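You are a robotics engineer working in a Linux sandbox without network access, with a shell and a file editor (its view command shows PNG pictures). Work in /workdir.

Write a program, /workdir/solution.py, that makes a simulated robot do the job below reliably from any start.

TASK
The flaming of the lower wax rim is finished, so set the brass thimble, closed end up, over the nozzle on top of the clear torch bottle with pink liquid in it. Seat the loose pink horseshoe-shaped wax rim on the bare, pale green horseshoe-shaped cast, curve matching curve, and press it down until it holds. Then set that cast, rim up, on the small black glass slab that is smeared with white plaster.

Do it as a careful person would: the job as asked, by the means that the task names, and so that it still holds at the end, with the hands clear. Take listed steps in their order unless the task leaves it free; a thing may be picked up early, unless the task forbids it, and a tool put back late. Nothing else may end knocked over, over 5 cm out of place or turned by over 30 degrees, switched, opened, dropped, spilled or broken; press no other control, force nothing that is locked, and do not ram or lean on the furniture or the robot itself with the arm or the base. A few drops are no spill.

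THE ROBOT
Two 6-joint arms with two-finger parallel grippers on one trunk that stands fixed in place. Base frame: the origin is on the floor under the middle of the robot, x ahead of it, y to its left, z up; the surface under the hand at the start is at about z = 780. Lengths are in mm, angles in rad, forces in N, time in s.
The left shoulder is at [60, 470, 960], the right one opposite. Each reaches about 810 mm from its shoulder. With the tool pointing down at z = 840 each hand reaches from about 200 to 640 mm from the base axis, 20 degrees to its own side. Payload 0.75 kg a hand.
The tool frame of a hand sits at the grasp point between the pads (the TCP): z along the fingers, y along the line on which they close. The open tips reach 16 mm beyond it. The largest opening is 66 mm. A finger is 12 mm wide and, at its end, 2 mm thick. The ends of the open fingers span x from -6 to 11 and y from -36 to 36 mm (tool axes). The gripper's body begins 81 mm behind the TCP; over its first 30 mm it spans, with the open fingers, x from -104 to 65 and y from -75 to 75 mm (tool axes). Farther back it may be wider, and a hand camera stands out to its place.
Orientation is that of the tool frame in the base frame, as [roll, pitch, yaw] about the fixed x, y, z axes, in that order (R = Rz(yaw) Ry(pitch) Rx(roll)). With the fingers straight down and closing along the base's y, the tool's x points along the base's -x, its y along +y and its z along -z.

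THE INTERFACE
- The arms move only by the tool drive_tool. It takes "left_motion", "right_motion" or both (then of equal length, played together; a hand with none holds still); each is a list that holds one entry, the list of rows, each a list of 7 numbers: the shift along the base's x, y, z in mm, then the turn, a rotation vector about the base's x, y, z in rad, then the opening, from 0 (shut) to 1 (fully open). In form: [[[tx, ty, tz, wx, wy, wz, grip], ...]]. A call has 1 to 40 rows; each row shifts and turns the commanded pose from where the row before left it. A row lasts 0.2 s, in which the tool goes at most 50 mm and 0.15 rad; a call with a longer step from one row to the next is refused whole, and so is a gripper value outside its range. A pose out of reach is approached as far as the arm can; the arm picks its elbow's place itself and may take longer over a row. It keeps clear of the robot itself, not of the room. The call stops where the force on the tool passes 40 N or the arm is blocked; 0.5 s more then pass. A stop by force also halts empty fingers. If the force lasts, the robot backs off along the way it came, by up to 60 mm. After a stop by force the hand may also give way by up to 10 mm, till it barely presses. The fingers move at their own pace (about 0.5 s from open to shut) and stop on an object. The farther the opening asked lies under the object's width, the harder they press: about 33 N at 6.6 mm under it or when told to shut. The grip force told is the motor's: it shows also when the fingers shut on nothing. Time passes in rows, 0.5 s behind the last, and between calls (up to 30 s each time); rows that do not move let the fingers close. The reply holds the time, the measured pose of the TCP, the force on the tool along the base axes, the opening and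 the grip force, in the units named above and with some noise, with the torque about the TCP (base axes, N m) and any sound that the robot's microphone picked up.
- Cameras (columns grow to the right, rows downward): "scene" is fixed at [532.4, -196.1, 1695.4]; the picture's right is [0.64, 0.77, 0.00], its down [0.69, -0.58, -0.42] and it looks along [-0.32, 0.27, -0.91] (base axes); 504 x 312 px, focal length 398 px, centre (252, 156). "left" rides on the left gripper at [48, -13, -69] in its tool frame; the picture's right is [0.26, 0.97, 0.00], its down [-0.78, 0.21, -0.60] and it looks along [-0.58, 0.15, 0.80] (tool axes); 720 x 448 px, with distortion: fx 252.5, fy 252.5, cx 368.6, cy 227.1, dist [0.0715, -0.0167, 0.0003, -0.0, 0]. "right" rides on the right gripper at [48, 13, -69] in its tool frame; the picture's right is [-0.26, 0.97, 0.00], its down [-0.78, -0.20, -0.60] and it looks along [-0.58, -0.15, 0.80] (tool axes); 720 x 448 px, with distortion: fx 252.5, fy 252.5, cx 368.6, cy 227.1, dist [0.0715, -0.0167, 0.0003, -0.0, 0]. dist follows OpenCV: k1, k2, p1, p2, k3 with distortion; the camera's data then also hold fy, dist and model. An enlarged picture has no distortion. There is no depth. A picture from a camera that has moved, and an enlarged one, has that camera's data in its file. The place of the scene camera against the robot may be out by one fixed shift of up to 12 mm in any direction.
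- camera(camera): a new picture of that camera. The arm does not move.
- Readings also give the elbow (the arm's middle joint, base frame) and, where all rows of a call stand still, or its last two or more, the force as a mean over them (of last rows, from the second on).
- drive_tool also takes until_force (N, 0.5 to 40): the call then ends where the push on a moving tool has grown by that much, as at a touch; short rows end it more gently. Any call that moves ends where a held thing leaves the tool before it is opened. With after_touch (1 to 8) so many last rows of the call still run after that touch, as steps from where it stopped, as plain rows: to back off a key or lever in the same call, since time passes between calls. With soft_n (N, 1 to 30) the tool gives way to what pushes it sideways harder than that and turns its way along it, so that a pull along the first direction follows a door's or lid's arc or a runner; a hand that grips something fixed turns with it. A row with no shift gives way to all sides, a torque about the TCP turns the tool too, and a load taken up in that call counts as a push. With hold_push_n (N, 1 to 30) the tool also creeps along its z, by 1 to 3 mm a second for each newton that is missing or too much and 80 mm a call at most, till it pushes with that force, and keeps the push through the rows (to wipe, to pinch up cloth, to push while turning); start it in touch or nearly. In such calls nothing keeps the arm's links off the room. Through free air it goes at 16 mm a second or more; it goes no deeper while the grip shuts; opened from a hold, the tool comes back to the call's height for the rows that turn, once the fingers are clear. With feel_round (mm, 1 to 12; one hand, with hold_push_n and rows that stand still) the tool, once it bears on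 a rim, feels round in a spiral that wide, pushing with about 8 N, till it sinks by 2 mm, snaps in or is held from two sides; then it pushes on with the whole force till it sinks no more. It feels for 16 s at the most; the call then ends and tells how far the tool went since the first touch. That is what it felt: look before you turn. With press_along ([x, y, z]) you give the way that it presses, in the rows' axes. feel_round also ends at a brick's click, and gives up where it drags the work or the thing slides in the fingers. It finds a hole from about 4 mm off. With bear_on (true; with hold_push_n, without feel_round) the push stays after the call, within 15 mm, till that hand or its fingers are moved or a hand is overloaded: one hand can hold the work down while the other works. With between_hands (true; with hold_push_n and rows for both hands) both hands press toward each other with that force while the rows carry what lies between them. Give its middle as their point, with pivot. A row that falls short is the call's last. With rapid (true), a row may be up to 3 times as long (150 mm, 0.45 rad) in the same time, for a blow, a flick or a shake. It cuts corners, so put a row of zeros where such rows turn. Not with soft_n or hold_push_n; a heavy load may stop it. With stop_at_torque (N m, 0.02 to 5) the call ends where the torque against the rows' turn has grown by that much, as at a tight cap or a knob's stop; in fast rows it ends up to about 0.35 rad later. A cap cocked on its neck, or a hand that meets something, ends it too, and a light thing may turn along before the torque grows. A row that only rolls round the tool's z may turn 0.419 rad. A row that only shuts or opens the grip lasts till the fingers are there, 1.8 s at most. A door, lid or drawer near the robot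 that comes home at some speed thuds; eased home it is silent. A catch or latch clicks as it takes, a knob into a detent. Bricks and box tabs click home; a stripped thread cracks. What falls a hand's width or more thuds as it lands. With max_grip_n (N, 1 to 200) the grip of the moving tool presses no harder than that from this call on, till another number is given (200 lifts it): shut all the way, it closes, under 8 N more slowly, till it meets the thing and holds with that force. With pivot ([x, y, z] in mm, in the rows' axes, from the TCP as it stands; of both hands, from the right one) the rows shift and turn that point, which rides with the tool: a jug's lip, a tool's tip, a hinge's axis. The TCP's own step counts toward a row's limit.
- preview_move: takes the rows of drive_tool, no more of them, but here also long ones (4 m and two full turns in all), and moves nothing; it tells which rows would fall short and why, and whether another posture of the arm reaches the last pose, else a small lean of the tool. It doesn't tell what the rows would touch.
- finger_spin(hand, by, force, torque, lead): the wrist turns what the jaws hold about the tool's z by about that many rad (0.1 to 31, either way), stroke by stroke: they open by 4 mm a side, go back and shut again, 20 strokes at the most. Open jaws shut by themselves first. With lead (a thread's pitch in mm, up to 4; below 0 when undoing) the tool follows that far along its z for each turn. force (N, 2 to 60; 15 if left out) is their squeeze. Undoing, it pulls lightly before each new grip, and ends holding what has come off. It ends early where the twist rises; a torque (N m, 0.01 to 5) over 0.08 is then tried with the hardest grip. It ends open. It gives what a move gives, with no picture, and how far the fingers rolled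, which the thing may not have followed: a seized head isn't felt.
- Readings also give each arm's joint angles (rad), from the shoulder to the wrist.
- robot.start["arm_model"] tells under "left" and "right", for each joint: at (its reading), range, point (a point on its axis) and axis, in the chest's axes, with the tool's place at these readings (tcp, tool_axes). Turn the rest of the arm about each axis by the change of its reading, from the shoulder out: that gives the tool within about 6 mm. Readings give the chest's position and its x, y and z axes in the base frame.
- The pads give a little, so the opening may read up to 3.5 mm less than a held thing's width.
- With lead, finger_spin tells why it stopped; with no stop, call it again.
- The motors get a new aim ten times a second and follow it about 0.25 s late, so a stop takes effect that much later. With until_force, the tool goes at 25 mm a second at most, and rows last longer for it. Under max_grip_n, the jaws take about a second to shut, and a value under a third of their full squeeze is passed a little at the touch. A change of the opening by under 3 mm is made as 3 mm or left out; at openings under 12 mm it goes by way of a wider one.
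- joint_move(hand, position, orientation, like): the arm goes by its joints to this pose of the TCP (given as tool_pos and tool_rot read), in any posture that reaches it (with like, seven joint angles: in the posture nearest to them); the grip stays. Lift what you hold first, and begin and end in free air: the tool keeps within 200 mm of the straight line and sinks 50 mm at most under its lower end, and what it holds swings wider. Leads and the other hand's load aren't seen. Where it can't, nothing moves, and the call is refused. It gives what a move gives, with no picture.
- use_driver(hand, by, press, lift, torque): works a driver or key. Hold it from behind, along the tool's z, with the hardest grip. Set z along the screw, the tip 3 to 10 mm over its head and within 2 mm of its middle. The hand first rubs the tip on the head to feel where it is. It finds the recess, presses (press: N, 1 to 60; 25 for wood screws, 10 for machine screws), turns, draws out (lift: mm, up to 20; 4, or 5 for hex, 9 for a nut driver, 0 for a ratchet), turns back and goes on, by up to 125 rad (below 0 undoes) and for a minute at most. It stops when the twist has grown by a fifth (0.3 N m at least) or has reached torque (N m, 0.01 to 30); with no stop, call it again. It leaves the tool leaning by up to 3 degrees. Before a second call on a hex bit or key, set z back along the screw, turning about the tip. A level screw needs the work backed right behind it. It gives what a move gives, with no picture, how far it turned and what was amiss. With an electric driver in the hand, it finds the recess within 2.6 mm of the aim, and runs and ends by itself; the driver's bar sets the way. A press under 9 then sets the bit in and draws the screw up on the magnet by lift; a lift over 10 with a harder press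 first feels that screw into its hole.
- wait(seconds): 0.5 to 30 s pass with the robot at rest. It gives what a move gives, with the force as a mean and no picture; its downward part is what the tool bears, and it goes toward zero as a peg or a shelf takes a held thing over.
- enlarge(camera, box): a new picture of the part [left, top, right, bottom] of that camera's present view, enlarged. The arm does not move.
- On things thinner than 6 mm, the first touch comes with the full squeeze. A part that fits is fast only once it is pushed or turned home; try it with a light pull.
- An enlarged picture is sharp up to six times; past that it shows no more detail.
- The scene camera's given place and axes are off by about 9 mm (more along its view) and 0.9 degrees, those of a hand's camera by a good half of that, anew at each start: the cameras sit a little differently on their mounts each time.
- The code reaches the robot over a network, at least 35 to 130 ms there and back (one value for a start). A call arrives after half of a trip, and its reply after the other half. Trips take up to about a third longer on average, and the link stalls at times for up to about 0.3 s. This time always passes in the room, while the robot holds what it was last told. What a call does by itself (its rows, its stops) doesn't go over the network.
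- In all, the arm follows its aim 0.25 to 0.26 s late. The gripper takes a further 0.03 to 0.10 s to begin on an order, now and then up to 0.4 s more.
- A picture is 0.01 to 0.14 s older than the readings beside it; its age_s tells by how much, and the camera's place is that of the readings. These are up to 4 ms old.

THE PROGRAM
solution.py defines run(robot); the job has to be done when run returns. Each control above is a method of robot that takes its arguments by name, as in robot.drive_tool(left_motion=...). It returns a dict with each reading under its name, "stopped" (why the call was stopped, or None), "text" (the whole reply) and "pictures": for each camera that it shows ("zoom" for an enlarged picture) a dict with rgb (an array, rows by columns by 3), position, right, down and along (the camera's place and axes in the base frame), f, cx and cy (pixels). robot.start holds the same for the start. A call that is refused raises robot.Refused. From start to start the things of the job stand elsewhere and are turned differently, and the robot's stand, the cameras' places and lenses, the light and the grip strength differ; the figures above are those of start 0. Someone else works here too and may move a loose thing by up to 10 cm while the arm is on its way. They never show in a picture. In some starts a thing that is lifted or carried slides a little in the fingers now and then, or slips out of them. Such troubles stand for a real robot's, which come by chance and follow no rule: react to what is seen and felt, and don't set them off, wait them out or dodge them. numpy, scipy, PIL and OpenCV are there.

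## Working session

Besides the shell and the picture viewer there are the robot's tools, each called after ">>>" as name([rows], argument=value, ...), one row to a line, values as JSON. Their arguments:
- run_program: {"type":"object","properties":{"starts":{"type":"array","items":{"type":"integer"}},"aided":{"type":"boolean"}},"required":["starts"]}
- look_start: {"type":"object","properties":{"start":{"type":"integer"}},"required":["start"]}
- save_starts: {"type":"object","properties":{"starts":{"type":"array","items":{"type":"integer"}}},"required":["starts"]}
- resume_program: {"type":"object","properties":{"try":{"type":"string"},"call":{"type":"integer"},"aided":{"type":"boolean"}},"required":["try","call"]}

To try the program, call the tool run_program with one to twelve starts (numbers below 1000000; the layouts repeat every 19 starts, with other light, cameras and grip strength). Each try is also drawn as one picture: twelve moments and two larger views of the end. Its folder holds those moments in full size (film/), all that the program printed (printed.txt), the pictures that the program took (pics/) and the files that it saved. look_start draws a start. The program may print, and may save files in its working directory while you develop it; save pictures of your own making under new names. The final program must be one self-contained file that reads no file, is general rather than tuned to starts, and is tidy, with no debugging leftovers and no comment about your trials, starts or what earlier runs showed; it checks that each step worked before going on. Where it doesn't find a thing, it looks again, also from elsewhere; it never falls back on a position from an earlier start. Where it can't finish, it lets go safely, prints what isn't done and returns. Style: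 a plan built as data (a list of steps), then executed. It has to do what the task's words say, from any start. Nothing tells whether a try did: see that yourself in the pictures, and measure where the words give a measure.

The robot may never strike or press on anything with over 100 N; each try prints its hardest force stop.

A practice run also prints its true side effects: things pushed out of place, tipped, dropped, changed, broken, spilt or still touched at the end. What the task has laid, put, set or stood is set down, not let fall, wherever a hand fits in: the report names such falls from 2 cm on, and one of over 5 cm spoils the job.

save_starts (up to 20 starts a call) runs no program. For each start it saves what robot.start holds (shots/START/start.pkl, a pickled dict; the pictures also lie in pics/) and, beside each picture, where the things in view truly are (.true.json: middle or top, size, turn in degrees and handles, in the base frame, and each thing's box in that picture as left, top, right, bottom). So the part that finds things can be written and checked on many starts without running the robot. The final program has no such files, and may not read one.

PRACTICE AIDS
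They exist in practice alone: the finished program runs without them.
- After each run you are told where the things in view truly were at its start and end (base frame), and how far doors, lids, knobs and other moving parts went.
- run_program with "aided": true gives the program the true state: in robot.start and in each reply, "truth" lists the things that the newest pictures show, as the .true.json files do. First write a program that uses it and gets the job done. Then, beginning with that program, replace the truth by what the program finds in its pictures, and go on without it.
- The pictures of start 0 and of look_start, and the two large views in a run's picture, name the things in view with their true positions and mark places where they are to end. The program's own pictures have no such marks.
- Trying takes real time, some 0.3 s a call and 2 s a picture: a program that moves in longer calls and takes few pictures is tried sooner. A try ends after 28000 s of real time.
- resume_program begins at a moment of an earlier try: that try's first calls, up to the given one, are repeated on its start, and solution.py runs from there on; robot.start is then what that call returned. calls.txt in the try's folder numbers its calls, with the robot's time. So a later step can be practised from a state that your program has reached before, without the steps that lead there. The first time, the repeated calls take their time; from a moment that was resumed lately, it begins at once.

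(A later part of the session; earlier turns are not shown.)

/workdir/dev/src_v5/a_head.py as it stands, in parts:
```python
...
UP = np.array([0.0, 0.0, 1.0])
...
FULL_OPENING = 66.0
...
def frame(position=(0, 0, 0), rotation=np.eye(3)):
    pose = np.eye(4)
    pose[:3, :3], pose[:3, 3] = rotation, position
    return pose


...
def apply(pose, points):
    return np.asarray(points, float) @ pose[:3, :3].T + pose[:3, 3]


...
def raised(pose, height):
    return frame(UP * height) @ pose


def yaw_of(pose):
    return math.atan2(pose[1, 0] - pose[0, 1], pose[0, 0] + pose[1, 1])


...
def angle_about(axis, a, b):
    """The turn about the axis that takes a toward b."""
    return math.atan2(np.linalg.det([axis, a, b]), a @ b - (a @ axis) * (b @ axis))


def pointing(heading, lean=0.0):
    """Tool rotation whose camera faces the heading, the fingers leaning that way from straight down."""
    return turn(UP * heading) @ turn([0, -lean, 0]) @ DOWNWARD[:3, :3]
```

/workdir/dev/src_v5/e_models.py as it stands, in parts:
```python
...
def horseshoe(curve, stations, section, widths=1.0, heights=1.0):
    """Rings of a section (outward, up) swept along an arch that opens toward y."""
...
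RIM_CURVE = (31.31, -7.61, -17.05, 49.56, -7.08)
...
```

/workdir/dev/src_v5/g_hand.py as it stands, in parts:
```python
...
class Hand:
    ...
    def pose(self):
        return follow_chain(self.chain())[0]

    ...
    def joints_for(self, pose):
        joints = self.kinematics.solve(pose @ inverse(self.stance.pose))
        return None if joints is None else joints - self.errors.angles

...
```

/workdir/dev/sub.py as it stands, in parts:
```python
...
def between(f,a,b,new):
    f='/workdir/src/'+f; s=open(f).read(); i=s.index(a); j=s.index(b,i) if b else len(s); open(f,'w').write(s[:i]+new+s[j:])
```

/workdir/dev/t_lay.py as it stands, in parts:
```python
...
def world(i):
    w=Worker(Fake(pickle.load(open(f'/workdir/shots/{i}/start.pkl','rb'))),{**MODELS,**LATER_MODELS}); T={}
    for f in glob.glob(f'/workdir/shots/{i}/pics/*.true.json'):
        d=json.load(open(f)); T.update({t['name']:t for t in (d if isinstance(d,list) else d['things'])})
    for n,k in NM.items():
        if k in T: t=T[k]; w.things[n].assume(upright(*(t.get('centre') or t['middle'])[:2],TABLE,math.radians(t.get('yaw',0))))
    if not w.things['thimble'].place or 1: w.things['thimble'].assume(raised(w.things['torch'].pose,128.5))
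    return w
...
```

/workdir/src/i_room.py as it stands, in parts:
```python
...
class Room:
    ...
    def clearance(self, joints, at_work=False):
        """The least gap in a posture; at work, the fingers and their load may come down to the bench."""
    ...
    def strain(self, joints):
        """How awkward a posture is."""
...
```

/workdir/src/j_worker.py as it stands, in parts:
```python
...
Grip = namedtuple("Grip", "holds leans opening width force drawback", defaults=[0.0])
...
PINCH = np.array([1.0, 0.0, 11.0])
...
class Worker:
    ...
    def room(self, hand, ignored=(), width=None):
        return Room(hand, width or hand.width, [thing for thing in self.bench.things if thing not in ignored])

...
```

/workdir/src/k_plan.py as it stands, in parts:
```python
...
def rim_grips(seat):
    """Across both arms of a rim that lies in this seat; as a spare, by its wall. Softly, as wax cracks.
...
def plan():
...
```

```bash
cd /workdir; python3 - <<'EOF'
import sys; sys.path.insert(0,'dev')
from sub import *
between('src/k_plan.py','def rim_grips(seat):','def plan():','''def rim_grips(seat):
    """Across both arms of a rim that lies in this seat; as a spare, by its wall. Softly, as wax cracks.

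    Fingers that lean far hold it higher up, so that the corners of their tips stay off its sloping foot.
    """
    sides, wall = (math.pi / 2, -math.pi / 2), apply(seat, horseshoe(RIM_CURVE, (-0.85, 0.85), [(-1, 15.5), (0, 15.5)]))
    low, high = ([(apply(seat, (0, 10, height)), side) for side in sides] for height in (15.5, 18.0))
    facing_ends, facing_bend = ([(middle, angle_about(UP, np.eye(3)[0], outer - middle) + side * math.copysign(1, middle[0]))
                                 for middle, outer in wall] for side in sides)
    return ([Grip(low, (0.2, 0.05, -0.1, -0.25, -0.4, 0.32), FULL_OPENING, 52.0, 13),
             Grip(high, (0.45, 0.58, 0.7), FULL_OPENING, 52.0, 13, 0.3)],
            [Grip(facing_ends, (0.0, 0.15, 0.3, 0.45, 0.58, -0.2, -0.4, -0.6), 32.0, 12.0, 11, 2.0),
             Grip(facing_bend, (0.0, -0.15, -0.3, 0.2, 0.4, 0.6, 0.75), 32.0, 12.0, 11, 2.0)])


''')
EOF
sed -n 30,52p src/k_plan.py; cat dev/sub.py; bash dev/mk.sh; export OMP_NUM_THREADS=1; cd dev; head -20 lib.py; python3 t_lay.py
```

```text
    """Leaning so that the camera sees its side; as a spare, with less opening and leaning either way."""
    grip = Grip([(UP * 15, heading) for heading in ALL_ROUND], (0.1, 0.0, 0.25, 0.4, 0.55, 0.7), FULL_OPENING, 29.0, 26)
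    return [grip], [grip._replace(leans=(0.0, 0.3, 0.6, -0.3, -0.6), opening=46.0, drawback=2.0)]


def tipping(words, thing, height, half_length):
    """The step that takes the tumbled thimble aslant by its middle and tips it so far that it settles on its next face."""
    ways, short = [(UP * height, heading) for heading in (0.0, math.pi)], 0.25
    from_above = Grip(ways, (0.0, 0.3, -0.3, 0.6), 50.0, 29.0, 26)
    aslant = [from_above._replace(holds=ways[:1], leans=(-0.6, -0.52, -0.68)), from_above._replace(holds=ways[1:], leans=(0.72, 0.62, 0.82))]
    middle = UP * (half_length * math.cos(short) + height * math.sin(short))
    tipped = frame(middle, turn([0, short - math.pi / 2, 0])) @ frame(UP * -height)
    return Step(words, thing, "bench", aslant, [from_above], [each @ tipped for each in ANY_TURN], spare_seats=ANY_TURN[2::4])


def rim_grips(seat):
    """Across both arms of a rim that lies in this seat; as a spare, by its wall. Softly, as wax cracks.

    Fingers that lean far would squeeze the tapering arch out ahead of them, or hook it from inside.
    """
    sides, wall = (math.pi / 2, -math.pi / 2), apply(seat, horseshoe(RIM_CURVE, (-0.85, 0.85), [(-1, 15.5), (0, 15.5)]))
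    across = [(apply(seat, (0, 10, 15.0)), side) for side in sides]
    facing_ends, facing_bend = ([(middle, angle_about(UP, np.eye(3)[0], outer - middle) + side * math.copysign(1, middle[0]))
def sub(f,a,b):
    f='/workdir/src/'+f; s=open(f).read(); assert s.count(a)==1,(f,a,s.count(a)); open(f,'w').write(s.replace(a,b))
def between(f,a,b,new):
    f='/workdir/src/'+f; s=open(f).read(); i=s.index(a); j=s.index(b,i) if b else len(s); open(f,'w').write(s[:i]+new+s[j:])
import glob,pickle,sys,time,json
exec(''.join(open(f).read() for f in sorted(glob.glob('/workdir/src/[a-y]*.py'))))
np.set_printoptions(precision=2,suppress=True,linewidth=220)
def load(run):
    L=pickle.load(open((glob.glob(f'/workdir/runs/{run}/log.pkl') or glob.glob(f'/workdir/runs/{run}*/log.pkl'))[0],'rb'))
    for e in L:
        for p in e['rep']['pictures'].values():
            if p['rgb'].ndim<3: p['rgb']=cv2.imdecode(p['rgb'],1)
    return L
def rpose(s,h): return frame(s[h+'_tool_pos'],Rotation.from_euler('xyz',s[h+'_tool_rot']).as_matrix())
def sheet(ims,cols,size,out='/workdir/dev/m.png'):
    o=[]
    for m in ims:
        m=np.clip(m,0,255).astype('u1'); m=m if m.ndim==3 else np.dstack([m]*3)
        s=min(size[0]/m.shape[1],size[1]/m.shape[0]); m=cv2.resize(m,(int(m.shape[1]*s),int(m.shape[0]*s)),interpolation=cv2.INTER_AREA)
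        o.append(np.pad(m[...,::-1],((0,size[1]-m.shape[0]),(0,size[0]-m.shape[1]),(0,0))))
    while len(o)%cols: o.append(o[0]*0)
    cv2.imwrite(out,np.vstack([np.hstack(o[r:r+cols]) for r in range(0,len(o),cols)]))
STARTS=[1,3,4,7,8,12,14,16]
[[102, 78], [-78, -102]]
0 l op66 d0 lean 0.20 gap 47 | l op66 d0 lean 0.32 gap 59
1 l op66 d0 lean 0.10 gap 31 | l op66 d0 lean 0.20 gap 60
2 l op66 d0 lean 0.05 gap 55 | l op66 d0 lean 0.20 gap 74
3 l op66 d0 lean 0.40 gap 27 | l op66 d0 lean 0.20 gap 60
4 l op66 d0 lean 0.20 gap 30 | l op66 d0 lean 0.32 gap 67
5 l op66 d0 lean 0.05 gap 43 | l op66 d0 lean 0.05 gap 53
6 l op66 d0 lean 0.05 gap 50 | l op66 d0 lean 0.20 gap 51
7 ASIDE l op32 d2 lean 0.40 gap 26 | l op66 d0 lean 0.20 gap 83
8 l op66 d0 lean 0.32 gap 60 | l op66 d0 lean 0.20 gap 65
9 l op66 d0 lean 0.05 gap 49 | l op66 d0 lean 0.32 gap 73
10 l op66 d0 lean 0.05 gap 81 | l op66 d0 lean 0.05 gap 73
11 l op66 d0 lean 0.20 gap 50 | l op66 d0 lean 0.20 gap 69
12 l op66 d0 lean 0.40 gap 7 | l op66 d0 lean 0.20 gap 83
13 l op66 d0 lean 0.45 gap 14 | l op66 d0 lean 0.20 gap 62
14 l op66 d0 lean 0.20 gap 43 | l op66 d0 lean 0.20 gap 71
15 l op66 d0 lean 0.25 gap 33 | l op66 d0 lean 0.20 gap 83
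16 l op66 d0 lean 0.32 gap 53 | l op66 d0 lean 0.20 gap 39
17 l op66 d0 lean 0.20 gap 20 | l op66 d0 lean 0.45 gap 61
18 l op66 d0 lean 0.05 gap 42 | l op66 d0 lean 0.20 gap 31Traceback (most recent call last):
  File "<stdin>", line 3, in <module>
  File "/workdir/dev/sub.py", line 4, in between
    f='/workdir/src/'+f; s=open(f).read(); i=s.index(a); j=s.index(b,i) if b else len(s); open(f,'w').write(s[:i]+new+s[j:])
                           ~~~~^^^
FileNotFoundError: [Errno 2] No such file or directory: '/workdir/src/src/k_plan.py'
```

```bash
cd /workdir; python3 - <<'EOF'
import sys; sys.path.insert(0,'dev')
from sub import *
between('k_plan.py','def rim_grips(seat):','def plan():','''def rim_grips(seat):
    """Across both arms of a rim that lies in this seat; as a spare, by its wall. Softly, as wax cracks.

    Fingers that lean far hold it higher up, so that the corners of their tips stay off its sloping foot.
    """
    sides, wall = (math.pi / 2, -math.pi / 2), apply(seat, horseshoe(RIM_CURVE, (-0.85, 0.85), [(-1, 15.5), (0, 15.5)]))
    low, high = ([(apply(seat, (0, 10, height)), side) for side in sides] for height in (15.5, 18.0))
    facing_ends, facing_bend = ([(middle, angle_about(UP, np.eye(3)[0], outer - middle) + side * math.copysign(1, middle[0]))
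                                 for middle, outer in wall] for side in sides)
    return ([Grip(low, (0.2, 0.05, -0.1, -0.25, -0.4, 0.32), FULL_OPENING, 52.0, 13),
             Grip(high, (0.45, 0.58, 0.7), FULL_OPENING, 52.0, 13, 0.3)],
            [Grip(facing_ends, (0.0, 0.15, 0.3, 0.45, 0.58, -0.2, -0.4, -0.6), 32.0, 12.0, 11, 2.0),
             Grip(facing_bend, (0.0, -0.15, -0.3, 0.2, 0.4, 0.6, 0.75), 32.0, 12.0, 11, 2.0)])


''')
EOF
bash dev/mk.sh; export OMP_NUM_THREADS=1; cd dev; python3 t_lay.py; cat t_mc.py
```

```text
[[102, 78], [-78, -102]]
0 l op66 d0 lean 0.20 gap 47 | l op66 d0 lean 0.32 gap 59
1 l op66 d0 lean 0.10 gap 31 | l op66 d0 lean 0.20 gap 60
2 l op66 d0 lean 0.05 gap 55 | l op66 d0 lean 0.20 gap 74
3 l op66 d0 lean 0.58 gap 29 | l op66 d0 lean 0.20 gap 60
4 l op66 d0 lean 0.20 gap 30 | l op66 d0 lean 0.32 gap 68
5 l op66 d0 lean 0.05 gap 43 | l op66 d0 lean 0.05 gap 53
6 l op66 d0 lean 0.05 gap 50 | l op66 d0 lean 0.20 gap 52
7 ASIDE l op32 d2 lean 0.40 gap 26 | l op66 d0 lean 0.20 gap 83
8 l op66 d0 lean 0.32 gap 60 | l op66 d0 lean 0.20 gap 65
9 l op66 d0 lean 0.05 gap 50 | l op66 d0 lean 0.32 gap 73
10 l op66 d0 lean 0.05 gap 81 | l op66 d0 lean 0.05 gap 73
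11 l op66 d0 lean 0.20 gap 50 | l op66 d0 lean 0.20 gap 70
12 l op66 d0 lean 0.70 gap 11 | l op66 d0 lean 0.20 gap 83
13 l op66 d0 lean 0.45 gap 15 | l op66 d0 lean 0.20 gap 62
14 l op66 d0 lean 0.20 gap 43 | l op66 d0 lean 0.20 gap 71
15 l op66 d0 lean 0.25 gap 33 | l op66 d0 lean 0.20 gap 83
16 l op66 d0 lean 0.32 gap 53 | l op66 d0 lean 0.20 gap 39
17 l op66 d0 lean 0.20 gap 20 | l op66 d0 lean 0.32 gap 73
18 l op66 d0 lean 0.05 gap 43 | l op66 d0 lean 0.20 gap 31
from t_lay import *
rng=np.random.default_rng(1); w=world(10); w.things['thimble'].assume(raised(upright(420,-60,TABLE),128.5)); w.things['torch'].assume(upright(420,-60,TABLE))
st=plan()[1]; t=w.things['rim']; res=[]
while len(res)<50:
    r,a=rng.uniform(58,115),rng.uniform(0,6.28); p=upright(420+r*math.cos(a),-60+r*math.sin(a),TABLE,rng.uniform(0,6.28))
    if p[0,3]>500 or np.linalg.norm(apply(p,t.bulk)[:,:2]-[420,-60],axis=1).min()<32: continue
    t.assume(p); res.append((round(r),tell(w,w.on_free_bench(Step('',st.thing,'bench',st.grips+st.spare_grips)))))
print('; '.join(f'{r}:{x[2:9] if x else "-"}' for r,x in sorted(res,key=lambda e:e[0])))
t.assume(upright(381,22,TABLE,math.radians(-79))); w.things['torch'].assume(upright(441,-11,TABLE)); w.things['thimble'].assume(upright(441,-11,TABLE+128.5))
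print(tell(w,w.on_free_bench(Step('',st.thing,'bench',st.grips+st.spare_grips))))
```

```bash
cd /workdir/dev; export OMP_NUM_THREADS=1; cat > t_gap.py <<'EOF'
from t_lay import *
for i in (12,13,17,7):
    w=world(i); t=w.things['rim']; print(i,{n:x.pose[:2,3] for n,x in w.things.items() if x.place}, math.degrees(yaw_of(t.pose)))
    for h in w.hands:
        for name,pt,hd,op in [('across',(0,10,18),math.pi/2,66),('across y15',(0,15,18),math.pi/2,66),('across-',(0,10,18),-math.pi/2,66)]+[(f'wall{k}{j}',p,hh,32) for k,g in enumerate(rim_grips(np.eye(4))[1]) for j,(p,hh) in enumerate(g.holds)]:
            o=[]
            for lean in (-0.8,-0.6,-0.4,-0.2,0,0.2,0.45,0.58,0.7,0.8,0.9,1.0):
                P=t.pose@frame(pt,pointing(hd,lean))@frame(-PINCH); r=w.room(h,[t],op); j=h.joints_for(P)
                o.append('   -' if r.strain(j)==math.inf else f'{min(r.clearance(j,True),r.clearance(h.joints_for(raised(P,40)),True) if h.joints_for(raised(P,40)) is not None else -99):4.0f}')
            if h.side=='left' or name.startswith('across'): print(' ',h.side[0],f'{name:11s}',*o)
EOF
python3 t_gap.py
```

```text
[[102, 78], [-78, -102]]
12 {'thimble': array([392., -57.]), 'torch': array([392., -57.]), 'rim': array([344.,  20.]), 'cast': array([443., 250.]), 'slab': array([463.,  56.]), 'bench': array([0., 0.])} -90.0
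  l across         -    -   -2   -2   -2   -2    3    9   11   12    9   -0
  l across y15     -    -   -2   -2   -2   -2    0    5    7    9    9   -0
  l across-        2    9    7   -1   -2   -2    -    -    -    -    -    -
  l wall00         -    1   -2   -2   -2   -1    5    9   16   16    7   -3
  l wall01         -    -    -   -2   -2   -2    2    2    9   11    7   -3
  l wall10        -0   11    3   -1   -2   -2   -1    0    -    -    -    -
  l wall11        -0   11    0   -2   -2   -2    -    -    -    -    -    -
  r across         -    -    -    -   -2   -2    3    9   11   12    9   -0
  r across y15     -    -    -    -   -2   -2    0    4    7    9    9   -0
  r across-        2    9    7   -1   -2   -2    -    -    -    -    -    -
13 {'thimble': array([377., -87.]), 'torch': array([377., -87.]), 'rim': array([344.,  20.]), 'cast': array([330., 115.]), 'slab': array([469., 171.]), 'bench': array([0., 0.])} -90.0
  l across         -    -    2    2    2    5   15   16   15   14    9   -0
  l across y15     -    -    2    2    2    4   12   17   16   14    9   -0
  l across-        2    9   13    5    2    2    2    -    -    -    -    -
  l wall00         -   19   20   22   21   19   16   16   15   14    7   -3
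  l wall01         -    -    -   -2   -2   -2   14   20   23   16    7   -3
  l wall10        -0   13   17   19   21   22   20   20    -    -    -    -
  l wall11        -0   12   12   -2   -2   -2    -    -    -    -    -    -
  r across         -    -    -    -    2    5   15   16   15   14    9   -0
  r across y15     -    -    -    -    2    4   12   17   16   14    9   -0
  r across-        3    9   13    5    2    2    -    -    -    -    -    -
17 {'thimble': array([ 467., -126.]), 'torch': array([ 467., -126.]), 'rim': array([344., -30.]), 'cast': array([326.,  81.]), 'slab': array([508.,  73.]), 'bench': array([0., 0.])} -90.0
  l across         -    -    -    -   24   22   19   17   16   16    9   -0
  l across y15     -    -    -    -   26   23   20   18   17   16    9   -0
  l across-        2    9   19   21   24    -    -    -    -    -    -    -
  l wall00         -    -    -   23   23   21   18   17   17   16    7   -3
  l wall01         -    -    -    -    -   19   47   37   26   16    7   -3
  l wall10        -0   12   19   21   23   23    -    -    -    -    -    -
  l wall11        -0   13   35   46    -    -    -    -    -    -    -    -
  r across         -    -   22   24   24   22   19   17   16   16    9   -0
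  r across y15     -    -   18   26   26   23   20   18   17   16    9   -0
  r across-        3    9   19   21   24   25   19    -    -    -    -    -
7 {'thimble': array([406., -32.]), 'torch': array([406., -32.]), 'rim': array([394.,  70.]), 'cast': array([404., 286.]), 'slab': array([518., 140.]), 'bench': array([0., 0.])} -90.0
  l across         -    -   -1   -2   -2   -2    1    4    9   14    9   -0
  l across y15     -    -    0   -2   -2   -2   -1    2    6   10    9   -0
  l across-        2    6   -1   -2   -2   -2   -1    -    -    -    -    -
  l wall00         -   22   26   18   15   15   15   15   15   15    7   -3
  l wall01         -    -    -   -2   -2   -2   -2    3   11   14    7   -3
  l wall10        -0   15   15   15   15   18   28   30    -    -    -    -
  l wall11        -0    6   -2   -2   -2   -2    -    -    -    -    -    -
  r across         -    -    -    -    -    -    -    4    9   13    9   -0
  r across y15     -    -    -    -    -    -    -    2    6   10    9   -0
  r across-        2    6    -    -    -    -    -    -    -    -    -    -
```

>>> run_program(starts=[126,145,164,127,146,140,159,136,155,174,131,134])

```text
start 126: the program ran to its end; ended at 130 s after 98 calls; force stops 0; side effects: lower rim tipped; picture: runs/034_start126/film.png
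truly, at the start (base frame, mm): tall snuffing thimble middle [260.0, -71.0, 797.0], turned 81.0 degrees; torch head middle [392.0, -57.0, 916.0], turned 95.0 degrees; lower jaw cast middle [443.0, 250.0, 791.0], turned 152.0 degrees; mixing slab middle [463.0, 56.0, 782.0], turned -5.0 degrees; alcohol torch middle [392.0, -57.0, 843.0], turned 95.0 degrees; lower wax rim middle [344.0, 20.0, 790.0], turned -90.0 degrees; plaster lump middle [499.0, 78.0, 789.0], turned -2.0 degrees; hot rim plate middle [570.0, -134.0, 789.0], turned -87.0 degrees
truly, at the end (base frame, mm): tall snuffing thimble middle [393.0, -58.0, 926.0], turned -32.0 degrees; torch head middle [392.0, -57.0, 916.0], turned 95.0 degrees; lower jaw cast middle [443.0, 250.0, 791.0], turned 152.0 degrees; mixing slab middle [463.0, 56.0, 782.0], turned -5.0 degrees; alcohol torch middle [392.0, -57.0, 843.0], turned 95.0 degrees; sponge middle [555.0, -350.0, 796.0]; lower wax rim middle [347.0, -2.0, 790.0], turned -8.0 degrees; plaster lump middle [499.0, 78.0, 789.0], turned -2.0 degrees
truly, parts that move: curing box door turns from 0 (shut) to 115 (open) degrees: 0 at the start, 0 to 0 on the way, 0 at the end; tooth box lid turns from 0 (shut) to 170 (open) degrees: -0 at the start, -0 to -0 on the way, -0 at the end; tooth box lid turns from 0 (shut) to 170 (open) degrees: -0 at the start, -0 to -0 on the way, -0 at the end; tooth box lid turns from 0 (shut) to 170 (open) degrees: -0 at the start, -0 to -0 on the way, -0 at the end; tooth box lid turns from 0 (shut) to 170 (open) degrees: -0 at the start, -0 to -0 on the way, -0 at the end; tooth box lid turns from 0 (shut) to 170 (open) degrees: -0 at the start, -0 to -0 on the way, -0 at the end; dial turns from 0 (shut) to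 355 (open) degrees: 0 at the start, 0 to 0 on the way, 0 at the end
stopped in row 17 (left hand): the held thing left the tool; the commanded pose is now the measured one
no hand can take the rim to the bench
the rim is not where it was
the rim is not where it was
no hand can take the rim to the bench
no hand can take the rim to the bench
no hand can take the rim to the bench
no hand can take the rim to the bench
no hand can take the rim to the bench
Not done: seat the rim on the cast and press it until it holds
Not done: set the cast on the slab

start 145: the program ran to its end; ended at 123 s after 84 calls; force stops 0; side effects: none; picture: runs/034_start145/film.png
truly, at the start (base frame, mm): tall snuffing thimble middle [260.0, -71.0, 797.0], turned 81.0 degrees; torch head middle [392.0, -57.0, 916.0], turned 95.0 degrees; lower jaw cast middle [443.0, 250.0, 791.0], turned 152.0 degrees; mixing slab middle [463.0, 56.0, 782.0], turned -5.0 degrees; alcohol torch middle [392.0, -57.0, 843.0], turned 95.0 degrees; lower wax rim middle [344.0, 20.0, 790.0], turned -90.0 degrees; plaster lump middle [499.0, 78.0, 789.0], turned -2.0 degrees; hot rim plate middle [570.0, -134.0, 789.0], turned -87.0 degrees
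truly, at the end (base frame, mm): tall snuffing thimble middle [393.0, -58.0, 926.0], turned -25.0 degrees; torch head middle [392.0, -57.0, 916.0], turned 95.0 degrees; lower jaw cast middle [435.0, 60.0, 796.0], turned -155.0 degrees; mixing slab middle [463.0, 56.0, 782.0], turned -5.0 degrees; alcohol torch middle [392.0, -57.0, 843.0], turned 95.0 degrees; sponge middle [555.0, -350.0, 796.0]; lower wax rim middle [432.0, 65.0, 809.0], turned -155.0 degrees
truly, parts that move: tooth box lid turns from 0 (shut) to 170 (open) degrees: -0 at the start, -0 to -0 on the way, -0 at the end; curing box door turns from 0 (shut) to 115 (open) degrees: 0 at the start, 0 to 0 on the way, 0 at the end; tooth box lid turns from 0 (shut) to 170 (open) degrees: -0 at the start, -0 to -0 on the way, -0 at the end; tooth box lid turns from 0 (shut) to 170 (open) degrees: -0 at the start, -0 to -0 on the way, -0 at the end; tooth box lid turns from 0 (shut) to 170 (open) degrees: -0 at the start, -0 to -0 on the way, -0 at the end; pliers handle turns from 0 (shut) to -22 (open) degrees: 0 at the start, 0 to 0 on the way, 0 at the end

start 164: the program ran to its end; ended at 118 s after 85 calls; force stops 0; side effects: none; picture: runs/034_start164/film.png
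truly, at the start (base frame, mm): tall snuffing thimble middle [260.0, -71.0, 797.0], turned 81.0 degrees; torch head middle [392.0, -57.0, 916.0], turned 95.0 degrees; lower jaw cast middle [443.0, 250.0, 791.0], turned 152.0 degrees; mixing slab middle [463.0, 56.0, 782.0], turned -5.0 degrees; alcohol torch middle [392.0, -57.0, 843.0], turned 95.0 degrees; lower wax rim middle [344.0, 20.0, 790.0], turned -90.0 degrees; plaster lump middle [499.0, 78.0, 789.0], turned -2.0 degrees; hot rim plate middle [570.0, -134.0, 789.0], turned -87.0 degrees
truly, at the end (base frame, mm): tall snuffing thimble middle [393.0, -57.0, 926.0], turned -28.0 degrees; torch head middle [392.0, -57.0, 916.0], turned 95.0 degrees; lower jaw cast middle [436.0, 60.0, 796.0], turned -155.0 degrees; mixing slab middle [463.0, 56.0, 782.0], turned -5.0 degrees; alcohol torch middle [392.0, -57.0, 843.0], turned 95.0 degrees; sponge middle [555.0, -350.0, 796.0]; lower wax rim middle [434.0, 64.0, 809.0], turned -155.0 degrees
truly, parts that move: curing box door turns from 0 (shut) to 115 (open) degrees: 0 at the start, 0 to 0 on the way, 0 at the end; tooth box lid turns from 0 (shut) to 170 (open) degrees: -0 at the start, -0 to -0 on the way, -0 at the end; tooth box lid turns from 0 (shut) to 170 (open) degrees: -0 at the start, -0 to -0 on the way, -0 at the end; tooth box lid turns from 0 (shut) to 170 (open) degrees: -0 at the start, -0 to -0 on the way, -0 at the end; pliers handle turns from 0 (shut) to -22 (open) degrees: 0 at the start, 0 to 0 on the way, 0 at the end

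start 127: the program ran to its end; ended at 99 s after 88 calls; force stops 0; side effects: none; picture: runs/034_start127/film.png
truly, at the start (base frame, mm): tall snuffing thimble middle [322.0, -180.0, 797.0], turned 17.0 degrees; torch head middle [377.0, -87.0, 916.0], turned -92.0 degrees; lower jaw cast middle [330.0, 115.0, 791.0], turned -54.0 degrees; mixing slab middle [469.0, 171.0, 782.0], turned -160.0 degrees; alcohol torch middle [377.0, -87.0, 843.0], turned -92.0 degrees; lower wax rim middle [344.0, 20.0, 790.0], turned -90.0 degrees; plaster lump middle [446.0, 136.0, 789.0], turned -157.0 degrees; hot rim plate middle [570.0, -134.0, 789.0], turned -87.0 degrees
truly, at the end (base frame, mm): tall snuffing thimble middle [375.0, -86.0, 926.0], turned 50.0 degrees; torch head middle [377.0, -87.0, 916.0], turned -92.0 degrees; lower jaw cast middle [477.0, 188.0, 796.0], turned -100.0 degrees; mixing slab middle [469.0, 171.0, 782.0], turned -160.0 degrees; alcohol torch middle [377.0, -87.0, 843.0], turned -92.0 degrees; lower wax rim middle [471.0, 189.0, 809.0], turned -100.0 degrees; plaster lump middle [446.0, 136.0, 789.0], turned -157.0 degrees; sponge middle [555.0, -350.0, 796.0]
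truly, parts that move: curing box door turns from 0 (shut) to 115 (open) degrees: 0 at the start, 0 to 0 on the way, 0 at the end; tooth box lid turns from 0 (shut) to 170 (open) degrees: -0 at the start, -0 to -0 on the way, -0 at the end; tooth box lid turns from 0 (shut) to 170 (open) degrees: -0 at the start, -0 to -0 on the way, -0 at the end; tooth box lid turns from 0 (shut) to 170 (open) degrees: -0 at the start, -0 to -0 on the way, -0 at the end; pliers handle turns from 0 (shut) to -22 (open) degrees: 0 at the start, 0 to 0 on the way, 0 at the end

start 146: the program ran to its end; ended at 103 s after 87 calls; force stops 0; side effects: none; picture: runs/034_start146/film.png
truly, at the start (base frame, mm): tall snuffing thimble middle [322.0, -180.0, 797.0], turned 17.0 degrees; torch head middle [377.0, -87.0, 916.0], turned -92.0 degrees; lower jaw cast middle [330.0, 115.0, 791.0], turned -54.0 degrees; mixing slab middle [469.0, 171.0, 782.0], turned -160.0 degrees; alcohol torch middle [377.0, -87.0, 843.0], turned -92.0 degrees; lower wax rim middle [344.0, 20.0, 790.0], turned -90.0 degrees; plaster lump middle [446.0, 136.0, 789.0], turned -157.0 degrees; hot rim plate middle [570.0, -134.0, 789.0], turned -87.0 degrees; sponge middle [555.0, -350.0, 796.0]
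truly, at the end (base frame, mm): tall snuffing thimble middle [376.0, -86.0, 926.0], turned -41.0 degrees; torch head middle [377.0, -87.0, 916.0], turned -92.0 degrees; lower jaw cast middle [476.0, 189.0, 796.0], turned -100.0 degrees; mixing slab middle [469.0, 171.0, 782.0], turned -160.0 degrees; alcohol torch middle [377.0, -87.0, 843.0], turned -92.0 degrees; lower wax rim middle [471.0, 190.0, 809.0], turned -101.0 degrees; plaster lump middle [446.0, 136.0, 789.0], turned -157.0 degrees; sponge middle [555.0, -350.0, 796.0]
truly, parts that move: curing box door turns from 0 (shut) to 115 (open) degrees: 0 at the start, 0 to 0 on the way, 0 at the end; tooth box lid turns from 0 (shut) to 170 (open) degrees: -0 at the start, -0 to -0 on the way, -0 at the end; pliers handle turns from 0 (shut) to -22 (open) degrees: 0 at the start, 0 to 0 on the way, 0 at the end

start 140: the program ran to its end; ended at 148 s after 110 calls; force stops 0; side effects: none; picture: runs/034_start140/film.png
truly, at the start (base frame, mm): tall snuffing thimble middle [319.0, -154.0, 797.0], turned -77.0 degrees; torch head middle [406.0, -32.0, 916.0], turned -10.0 degrees; lower jaw cast middle [404.0, 286.0, 791.0], turned 50.0 degrees; mixing slab middle [518.0, 140.0, 782.0], turned 68.0 degrees; alcohol torch middle [406.0, -32.0, 843.0], turned -10.0 degrees; lower wax rim middle [394.0, 70.0, 790.0], turned -90.0 degrees; plaster lump middle [507.0, 181.0, 789.0], turned 71.0 degrees; hot rim plate middle [620.0, -84.0, 789.0], turned -87.0 degrees
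truly, at the end (base frame, mm): tall snuffing thimble middle [406.0, -32.0, 926.0], turned -120.0 degrees; torch head middle [406.0, -32.0, 916.0], turned -10.0 degrees; lower jaw cast middle [519.0, 109.0, 796.0], turned 39.0 degrees; mixing slab middle [518.0, 140.0, 782.0], turned 68.0 degrees; plaster lump middle [507.0, 181.0, 789.0], turned 71.0 degrees; alcohol torch middle [406.0, -32.0, 843.0], turned -10.0 degrees; lower wax rim middle [522.0, 105.0, 809.0], turned 39.0 degrees
truly, parts that move: top drawer slides from 0 (shut) to 320 (open) mm: 0 at the start, 0 to 0 on the way, 0 at the end; middle drawer slides from 0 (shut) to 320 (open) mm: 0 at the start, 0 to 0 on the way, 0 at the end; curing box door turns from 0 (shut) to 115 (open) degrees: 0 at the start, 0 to 0 on the way, 0 at the end; tooth box lid turns from 0 (shut) to 170 (open) degrees: -0 at the start, -0 to -0 on the way, -0 at the end; pliers handle turns from 0 (shut) to -22 (open) degrees: 0 at the start, 0 to 0 on the way, 0 at the end; tooth box lid turns from 0 (shut) to 170 (open) degrees: -0 at the start, -0 to -0 on the way, -0 at the end; tooth box lid turns from 0 (shut) to 170 (open) degrees: -0 at the start, -0 to -0 on the way, -0 at the end; tooth box lid turns from 0 (shut) to 170 (open) degrees: -0 at the start, -0 to -0 on the way, -0 at the end

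start 159: the program ran to its end; ended at 153 s after 122 calls; force stops 0; side effects: none; picture: runs/034_start159/film.png
truly, at the start (base frame, mm): tall snuffing thimble middle [319.0, -154.0, 797.0], turned -77.0 degrees; torch head middle [406.0, -32.0, 916.0], turned -10.0 degrees; lower jaw cast middle [404.0, 286.0, 791.0], turned 50.0 degrees; mixing slab middle [518.0, 140.0, 782.0], turned 68.0 degrees; alcohol torch middle [406.0, -32.0, 843.0], turned -10.0 degrees; lower wax rim middle [394.0, 70.0, 790.0], turned -90.0 degrees; plaster lump middle [507.0, 181.0, 789.0], turned 71.0 degrees; hot rim plate middle [620.0, -84.0, 789.0], turned -87.0 degrees
truly, at the end (base frame, mm): tall snuffing thimble middle [406.0, -33.0, 926.0], turned -121.0 degrees; torch head middle [406.0, -32.0, 916.0], turned -10.0 degrees; lower jaw cast middle [519.0, 107.0, 796.0], turned 38.0 degrees; mixing slab middle [518.0, 140.0, 782.0], turned 68.0 degrees; plaster lump middle [508.0, 181.0, 789.0], turned 71.0 degrees; alcohol torch middle [406.0, -32.0, 843.0], turned -10.0 degrees; lower wax rim middle [522.0, 103.0, 809.0], turned 39.0 degrees
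truly, parts that move: top drawer slides from 0 (shut) to 320 (open) mm: 0 at the start, 0 to 0 on the way, 0 at the end; middle drawer slides from 0 (shut) to 320 (open) mm: 0 at the start, 0 to 0 on the way, 0 at the end; curing box door turns from 0 (shut) to 115 (open) degrees: 0 at the start, 0 to 0 on the way, 0 at the end; tooth box lid turns from 0 (shut) to 170 (open) degrees: -0 at the start, -0 to -0 on the way, -0 at the end; tooth box lid turns from 0 (shut) to 170 (open) degrees: -0 at the start, -0 to -0 on the way, -0 at the end; pliers handle turns from 0 (shut) to -22 (open) degrees: 0 at the start, 0 to 0 on the way, 0 at the end; tooth box lid turns from 0 (shut) to 170 (open) degrees: -0 at the start, -0 to -0 on the way, -0 at the end; tooth box lid turns from 0 (shut) to 170 (open) degrees: -0 at the start, -0 to -0 on the way, -0 at the end

start 136: the program ran to its end; ended at 112 s after 83 calls; force stops 0; side effects: none; picture: runs/034_start136/film.png
truly, at the start (base frame, mm): tall snuffing thimble middle [314.0, -157.0, 797.0], turned -54.0 degrees; torch head middle [441.0, -11.0, 916.0], turned 86.0 degrees; lower jaw cast middle [347.0, 173.0, 791.0], turned -15.0 degrees; mixing slab middle [490.0, 117.0, 782.0], turned -38.0 degrees; alcohol torch middle [441.0, -11.0, 843.0], turned 86.0 degrees; lower wax rim middle [344.0, 20.0, 790.0], turned -90.0 degrees; hot rim plate middle [570.0, -134.0, 789.0], turned -87.0 degrees; plaster lump middle [532.0, 115.0, 789.0], turned -35.0 degrees
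truly, at the end (base frame, mm): tall snuffing thimble middle [439.0, -10.0, 926.0], turned 46.0 degrees; torch head middle [441.0, -11.0, 916.0], turned 86.0 degrees; lower jaw cast middle [465.0, 121.0, 796.0], turned 53.0 degrees; mixing slab middle [490.0, 117.0, 782.0], turned -38.0 degrees; lower wax rim middle [469.0, 118.0, 809.0], turned 53.0 degrees; sponge middle [555.0, -350.0, 796.0]; alcohol torch middle [441.0, -11.0, 843.0], turned 86.0 degrees
truly, parts that move: tooth box lid turns from 0 (shut) to 170 (open) degrees: -0 at the start, -0 to -0 on the way, -0 at the end; tooth box lid turns from 0 (shut) to 170 (open) degrees: -0 at the start, -0 to -0 on the way, -0 at the end; tooth box lid turns from 0 (shut) to 170 (open) degrees: -0 at the start, -0 to -0 on the way, -0 at the end; pliers handle turns from 0 (shut) to -22 (open) degrees: 0 at the start, 0 to 0 on the way, 0 at the end

start 155: the program ran to its end; ended at 118 s after 88 calls; force stops 0; side effects: none; picture: runs/034_start155/film.png
truly, at the start (base frame, mm): tall snuffing thimble middle [314.0, -157.0, 797.0], turned -54.0 degrees; torch head middle [441.0, -11.0, 916.0], turned 86.0 degrees; lower jaw cast middle [347.0, 173.0, 791.0], turned -15.0 degrees; mixing slab middle [490.0, 117.0, 782.0], turned -38.0 degrees; alcohol torch middle [441.0, -11.0, 843.0], turned 86.0 degrees; lower wax rim middle [344.0, 20.0, 790.0], turned -90.0 degrees; hot rim plate middle [570.0, -134.0, 789.0], turned -87.0 degrees; plaster lump middle [532.0, 115.0, 789.0], turned -35.0 degrees
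truly, at the end (base frame, mm): tall snuffing thimble middle [440.0, -11.0, 926.0], turned 56.0 degrees; torch head middle [441.0, -11.0, 916.0], turned 86.0 degrees; lower jaw cast middle [468.0, 122.0, 796.0], turned 52.0 degrees; mixing slab middle [490.0, 117.0, 782.0], turned -38.0 degrees; lower wax rim middle [472.0, 119.0, 809.0], turned 52.0 degrees; sponge middle [555.0, -350.0, 796.0]; alcohol torch middle [441.0, -11.0, 843.0], turned 86.0 degrees
truly, parts that move: dial turns from 0 (shut) to 355 (open) degrees: 0 at the start, 0 to 0 on the way, 0 at the end; tooth box lid turns from 0 (shut) to 170 (open) degrees: -0 at the start, -0 to -0 on the way, -0 at the end; tooth box lid turns from 0 (shut) to 170 (open) degrees: -0 at the start, -0 to -0 on the way, -0 at the end; tooth box lid turns from 0 (shut) to 170 (open) degrees: -0 at the start, -0 to -0 on the way, -0 at the end; tooth box lid turns from 0 (shut) to 170 (open) degrees: -0 at the start, -0 to -0 on the way, -0 at the end; tooth box lid turns from 0 (shut) to 170 (open) degrees: -0 at the start, -0 to -0 on the way, -0 at the end; pliers handle turns from 0 (shut) to -22 (open) degrees: 0 at the start, 0 to 0 on the way, 0 at the end

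start 174: the program ran to its end; ended at 137 s after 101 calls; force stops 0; side effects: none; picture: runs/034_start174/film.png
truly, at the start (base frame, mm): tall snuffing thimble middle [314.0, -157.0, 797.0], turned -54.0 degrees; torch head middle [441.0, -11.0, 916.0], turned 86.0 degrees; lower jaw cast middle [347.0, 173.0, 791.0], turned -15.0 degrees; mixing slab middle [490.0, 117.0, 782.0], turned -38.0 degrees; lower wax rim middle [344.0, 20.0, 790.0], turned -90.0 degrees; alcohol torch middle [441.0, -11.0, 843.0], turned 86.0 degrees; plaster lump middle [532.0, 115.0, 789.0], turned -35.0 degrees; hot rim plate middle [570.0, -134.0, 789.0], turned -87.0 degrees
truly, at the end (base frame, mm): tall snuffing thimble middle [441.0, -13.0, 926.0], turned -1.0 degrees; torch head middle [441.0, -11.0, 916.0], turned 86.0 degrees; lower jaw cast middle [467.0, 122.0, 796.0], turned 52.0 degrees; mixing slab middle [490.0, 117.0, 782.0], turned -38.0 degrees; lower wax rim middle [471.0, 119.0, 809.0], turned 52.0 degrees; sponge middle [555.0, -350.0, 796.0]; alcohol torch middle [441.0, -11.0, 843.0], turned 86.0 degrees
truly, parts that move: dial turns from 0 (shut) to 355 (open) degrees: 0 at the start, 0 to 0 on the way, 0 at the end; tooth box lid turns from 0 (shut) to 170 (open) degrees: -0 at the start, -0 to -0 on the way, -0 at the end; tooth box lid turns from 0 (shut) to 170 (open) degrees: -0 at the start, -0 to -0 on the way, -0 at the end; tooth box lid turns from 0 (shut) to 170 (open) degrees: -0 at the start, -0 to -0 on the way, -0 at the end; pliers handle turns from 0 (shut) to -22 (open) degrees: 0 at the start, 0 to 0 on the way, 0 at the end
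the thimble is not where it was

start 131: the program ran to its end; ended at 118 s after 86 calls; force stops 0; side effects: none; picture: runs/034_start131/film.png
truly, at the start (base frame, mm): tall snuffing thimble middle [267.0, -206.0, 797.0], turned -113.0 degrees; torch head middle [467.0, -126.0, 916.0], turned -41.0 degrees; lower jaw cast middle [326.0, 81.0, 791.0], turned -128.0 degrees; mixing slab middle [508.0, 73.0, 782.0], turned 105.0 degrees; alcohol torch middle [467.0, -126.0, 843.0], turned -41.0 degrees; lower wax rim middle [344.0, -30.0, 790.0], turned -90.0 degrees; plaster lump middle [475.0, 99.0, 789.0], turned 108.0 degrees; hot rim plate middle [570.0, -184.0, 789.0], turned -87.0 degrees; sponge middle [555.0, -400.0, 796.0]
truly, at the end (base frame, mm): tall snuffing thimble middle [465.0, -125.0, 926.0], turned 164.0 degrees; torch head middle [467.0, -126.0, 916.0], turned -41.0 degrees; lower jaw cast middle [523.0, 54.0, 796.0], turned 46.0 degrees; mixing slab middle [508.0, 73.0, 782.0], turned 105.0 degrees; alcohol torch middle [467.0, -126.0, 843.0], turned -41.0 degrees; sponge middle [555.0, -400.0, 796.0]; plaster lump middle [475.0, 99.0, 789.0], turned 108.0 degrees
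truly, parts that move: curing box door turns from 0 (shut) to 115 (open) degrees: 0 at the start, 0 to 0 on the way, 0 at the end; dial turns from 0 (shut) to 355 (open) degrees: 0 at the start, 0 to 0 on the way, 0 at the end; tooth box lid turns from 0 (shut) to 170 (open) degrees: -0 at the start, -0 to -0 on the way, -0 at the end; tooth box lid turns from 0 (shut) to 170 (open) degrees: -0 at the start, -0 to -0 on the way, -0 at the end; tooth box lid turns from 0 (shut) to 170 (open) degrees: -0 at the start, -0 to -0 on the way, -0 at the end; tooth box lid turns from 0 (shut) to 170 (open) degrees: -0 at the start, -0 to -0 on the way, -0 at the end; tooth box lid turns from 0 (shut) to 170 (open) degrees: -0 at the start, -0 to -0 on the way, -0 at the end; pliers handle turns from 0 (shut) to -22 (open) degrees: 0 at the start, 0 to 0 on the way, 0 at the end

start 134: the program ran to its end; ended at 117 s after 87 calls; force stops 0; side effects: none; picture: runs/034_start134/film.png
truly, at the start (base frame, mm): tall snuffing thimble middle [406.0, -63.0, 797.0], turned 179.0 degrees; torch head middle [523.0, 46.0, 916.0], turned 26.0 degrees; lower jaw cast middle [321.0, 214.0, 791.0], turned 102.0 degrees; mixing slab middle [527.0, 168.0, 782.0], turned -154.0 degrees; lower wax rim middle [394.0, 70.0, 790.0], turned -90.0 degrees; alcohol torch middle [523.0, 46.0, 843.0], turned 26.0 degrees; plaster lump middle [507.0, 130.0, 789.0], turned -151.0 degrees; hot rim plate middle [620.0, -84.0, 789.0], turned -87.0 degrees
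truly, at the end (base frame, mm): tall snuffing thimble middle [524.0, 47.0, 926.0], turned 177.0 degrees; torch head middle [523.0, 46.0, 916.0], turned 26.0 degrees; lower jaw cast middle [555.0, 177.0, 796.0], turned 56.0 degrees; mixing slab middle [527.0, 168.0, 782.0], turned -154.0 degrees; plaster lump middle [507.0, 130.0, 789.0], turned -151.0 degrees; lower wax rim middle [559.0, 174.0, 809.0], turned 56.0 degrees
truly, parts that move: curing box door turns from 0 (shut) to 115 (open) degrees: 0 at the start, 0 to 0 on the way, 0 at the end; tooth box lid turns from 0 (shut) to 170 (open) degrees: -0 at the start, -0 to -0 on the way, -0 at the end; tooth box lid turns from 0 (shut) to 170 (open) degrees: -0 at the start, -0 to -0 on the way, -0 at the end; tooth box lid turns from 0 (shut) to 170 (open) degrees: -0 at the start, -0 to -0 on the way, -0 at the end; tooth box lid turns from 0 (shut) to 170 (open) degrees: -0 at the start, -0 to -0 on the way, -0 at the end; tooth box lid turns from 0 (shut) to 170 (open) degrees: -0 at the start, -0 to -0 on the way, -0 at the end; pliers handle turns from 0 (shut) to -22 (open) degrees: 0 at the start, 0 to 0 on the way, 0 at the end
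```

```bash
cd /workdir; grep -v "follow\|^\[[0-9]*\] align" runs/034_start126/dev.txt | sed -n '20,75p' | cut -c1-220; grep -n "follow" runs/034_start126/dev.txt | sed -n '18,32p' | cut -c1-200; ls runs/034_start126/film
```

```text
[5] accept v013 slab left merit 0.98 con 0.00 ag 0.98 len 353 sur 0.81 at [458.1  53.2 782.5] yaw -4.5 tilt 0.0
[5] reject v014 slab right merit 0.12 con 0.03 ag 0.12 len 97
[5] accept v015 slab scene merit 0.84 con 0.00 ag 0.84 len 788 sur 2.79 at [459.5  53.3 782.4] yaw -4.4 tilt 0.0
[5] grasp 0.33 ('right', 66.0, array([ -4.6,   3.2, -56.7]))
[5] view thimble [0. 0. 0.] 199.39 218.38
[5] route left 0 74.76 97.67 100.00
[6] route right 0 17.55 100.00 48.25
[8] accept v016 thimble right merit 1.00 con 0.00 ag 1.00 len 189 sur 2.65 at [258.3 -74.  797.2] yaw 1.4 tilt 0.1
[10] accept v017 thimble right merit 1.00 con 0.00 ag 1.00 len 194 sur 1.09 at [258.2 -73.7 797.1] yaw 1.9 tilt 0.1
[12] accept v018 thimble right merit 0.99 con 0.00 ag 0.99 len 199 sur 1.03 at [257.9 -73.9 797.1] yaw 1.1 tilt 0.1
[13] width 28.60 24.80
[15] accept v019 thimble right merit 1.00 con 0.00 ag 1.00 len 117 sur 0.50 at [256.4 -74.3 820.5] yaw 2.1 tilt 0.4 rel [ 1.1  0.3 27.3] miss [-0.8  0.2 -0.8  0.2  0.4  0.1]
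[15] view torch [ 21.2 -21.2   0. ] 1118.25 1299.73
[15] route right 980.71 0.87 20.72 28.29
[17] accept v020 thimble right merit 1.00 con 0.00 ag 1.00 len 116 sur 0.95 at [412.  -78.5 973.9] yaw -106.4 tilt 1.4 rel [ 1.   0.3 27. ] miss [-0.9  0.1 -0.5  0.6  1.5  0. ]
[17] accept v021 torch right merit 0.98 con 0.00 ag 0.98 len 1002 sur 1.47 at [388.4 -58.9 842.6] yaw -2.5 tilt 0.1
[19] accept v022 thimble right merit 1.00 con 0.00 ag 1.00 len 117 sur 1.43 at [387.5 -58.6 964.9] yaw -107.2 tilt 1.2 rel [ 1.2  0.4 26.7] miss [-0.7 -0.1 -0.2  0.9  2.3  0. ]
[19] accept v023 torch right merit 1.00 con 0.00 ag 1.00 len 732 sur 0.54 at [388.4 -58.8 842.6] yaw -2.5 tilt 0.0
[21] accept v024 thimble right merit 0.98 con 0.00 ag 0.98 len 117 sur 0.55 at [389.1 -59.7 944.8] yaw -107.5 tilt 0.5 rel [ 1.3  0.5 26.6] miss [-0.7 -0.1 -0.2  0.9  2.4  0.1]
[21] accept v025 torch right merit 0.99 con 0.00 ag 0.99 len 619 sur 0.47 at [388.5 -58.7 842.6] yaw -2.3 tilt 0.0
[22] touch 0 [ 0.7 -1.3  1.2] [0.0, -0.7, 6.7]
[23] touch 3 [1.5 0.  0.9] [5.8, 6.3, 11.4]
[24] accept v026 thimble right merit 1.00 con 0.00 ag 1.00 len 118 sur 1.45 at [390.2 -58.5 925.8] yaw -107.5 tilt 0.3 rel [ 1.1  0.4 26.9] miss [-0.8  0.  -0.4  0.9  2.4  0.1]
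[24] accept v027 torch right merit 0.98 con 0.00 ag 0.98 len 556 sur 4.34 at [389.2 -58.  842.6] yaw -2.3 tilt 0.1
[24] rel [ 0.5  1.5  0.1  0.2  0.6 -0.1]
[27] accept v028 torch right merit 0.99 con 0.00 ag 0.99 len 588 sur 1.02 at [389.  -58.1 842.6] yaw -2.4 tilt 0.1
[27] accept v029 thimble right merit 0.94 con 0.00 ag 0.94 len 194 sur 0.22 at [390.3 -59.  924.8] yaw -107.6 tilt 0.6 rel [  1.6  -0.7 128.2] miss [-0.2  0.2 -0.4  0.2 -0.3 -0. ]
[27] rel [   1.6   -0.7  128.2    0.6   -0.2 -104.6]
[27] grasp 3.94 ('left', 66.0, array([ 36.7,   0.4, -43.6]))
[27] view rim [0. 0. 0.] 461.23 474.49
[27] route right 0 8.67 33.11 100.00
[28] route left 0 8.28 100.00 33.28
[30] accept v030 rim left merit 0.97 con 0.00 ag 0.97 len 351 sur 1.22 at [342.   17.7 790.7] yaw -89.6 tilt 0.0
[32] accept v031 rim left merit 0.95 con 0.00 ag 0.95 len 357 sur 1.11 at [342.3  17.6 790.7] yaw -89.6 tilt 0.1
[34] accept v032 rim left merit 0.95 con 0.00 ag 0.95 len 345 sur 1.18 at [342.5  17.5 790.7] yaw -89.6 tilt 0.1
[35] width 52.60 12.10
[37] accept v033 rim left merit 0.96 con 0.00 ag 0.96 len 288 sur 0.41 at [342.5  18.6 810.1] yaw -89.1 tilt 1.0 rel [19.3 -0.3 17.4] miss [ 0.3  0.4 -0.   0.9 -0.8  0.7]
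[37] view cast [60.  0.  0.] 403.43 404.43
[37] route left 925.43 2.00 -6.05 13.35
[38] STOP stopped in row 17 (left hand): the held thing left the tool; the commanded pose is now the measured one [384.9  66.4 907.2]
[38] TROUBLE stopped in row 17 (left hand): the held thing left the tool; the commanded pose is now the measured one
[43] candidate rim scene 0.18 0.60 [374.7 -27.7]
[44] reject v034 rim scene merit 0.24 con 0.52 ag 0.24 len 183
[44] candidate rim scene 0.16 0.61 [370.8 -35.5]
[45] reject v035 rim scene merit 0.25 con 0.00 ag 0.25 len 161
[45] candidate rim left 0.11 0.61 [430.6 237.7]
[49] candidate rim left 0.06 0.58 [433.4 237.2]
[49] candidate rim scene 0.05 0.53 [444.  254.8]
[49] candidate rim scene 0.04 0.36 [373.8 -35.5]
[49] route left 0 56.76 79.79 100.00
[52] candidate rim scene 0.27 0.78 [343.   -4.6]
[53] accept v036 rim scene merit 0.83 con 0.00 ag 0.83 len 398 sur 0.58 at [341.7  -5.9 789.5] yaw 170.7 tilt 3.1
[53] reject v037 rim left merit 0.93 con 0.45 ag 0.93 len 134
[53] grasp inf None
[53] grasp inf None
[53] TROUBLE no hand can take the rim to the bench
93:[50] follow left 9 [ -67.1 -528.3  661.4  176.8 -500.8 -221.9] [-3.3 -7.3 -7.4 10.3 10.2 -5.6] [-0.1  0.9  4.6]
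108:[58] follow left 24 [ -164.7   565.9  -254.7   942.2   -29.5 -2096.4] [-4.2  9.  -3.3 -8.2 24.6 19.7] [-1.8  3.9 -4.7]
114:[63] follow left 8 [  -1.7 -123.7 -263.7 -111.   336.   237.3] [ -1.5  21.1 -22.9   7.4   5.8   4.9] [ 2.7 -4.2 -2.4]
127:[70] follow left 8 [ -21.8  108.3  293.2  180.9 -342.1 -344.7] [ -0.3 -18.9  20.5  -7.9   2.7   1.2] [-3.3  4.7  2.6]
129:[73] follow left 5 [ -30.3   82.2  130.7  476.5 -137.1 -485.1] [  1.2  -6.8   6.5 -36.8  -9.7  28.7] [-0.3  4.  -2.1]
132:[75] follow left 3 [ -2.8 -62.3 -18.  -69.1  41.8 101.8] [-2.6  7.  -6.9  8.4  6.6 -4.1] [ 1.  -1.3 -0.4]
173:[98] follow left 23 [ -105.1  -992.8   332.8 -1047.3   757.1  1985. ] [ -3.2 -11.8 -11.3  42.6 -18.8 -41.9] [-1.1 -9.2  6.2]
00_0s.png
01_14s.png
02_37s.png
03_51s.png
04_67s.png
05_75s.png
06_83s.png
07_92s.png
08_103s.png
09_111s.png
10_121s.png
11_130s.png
```

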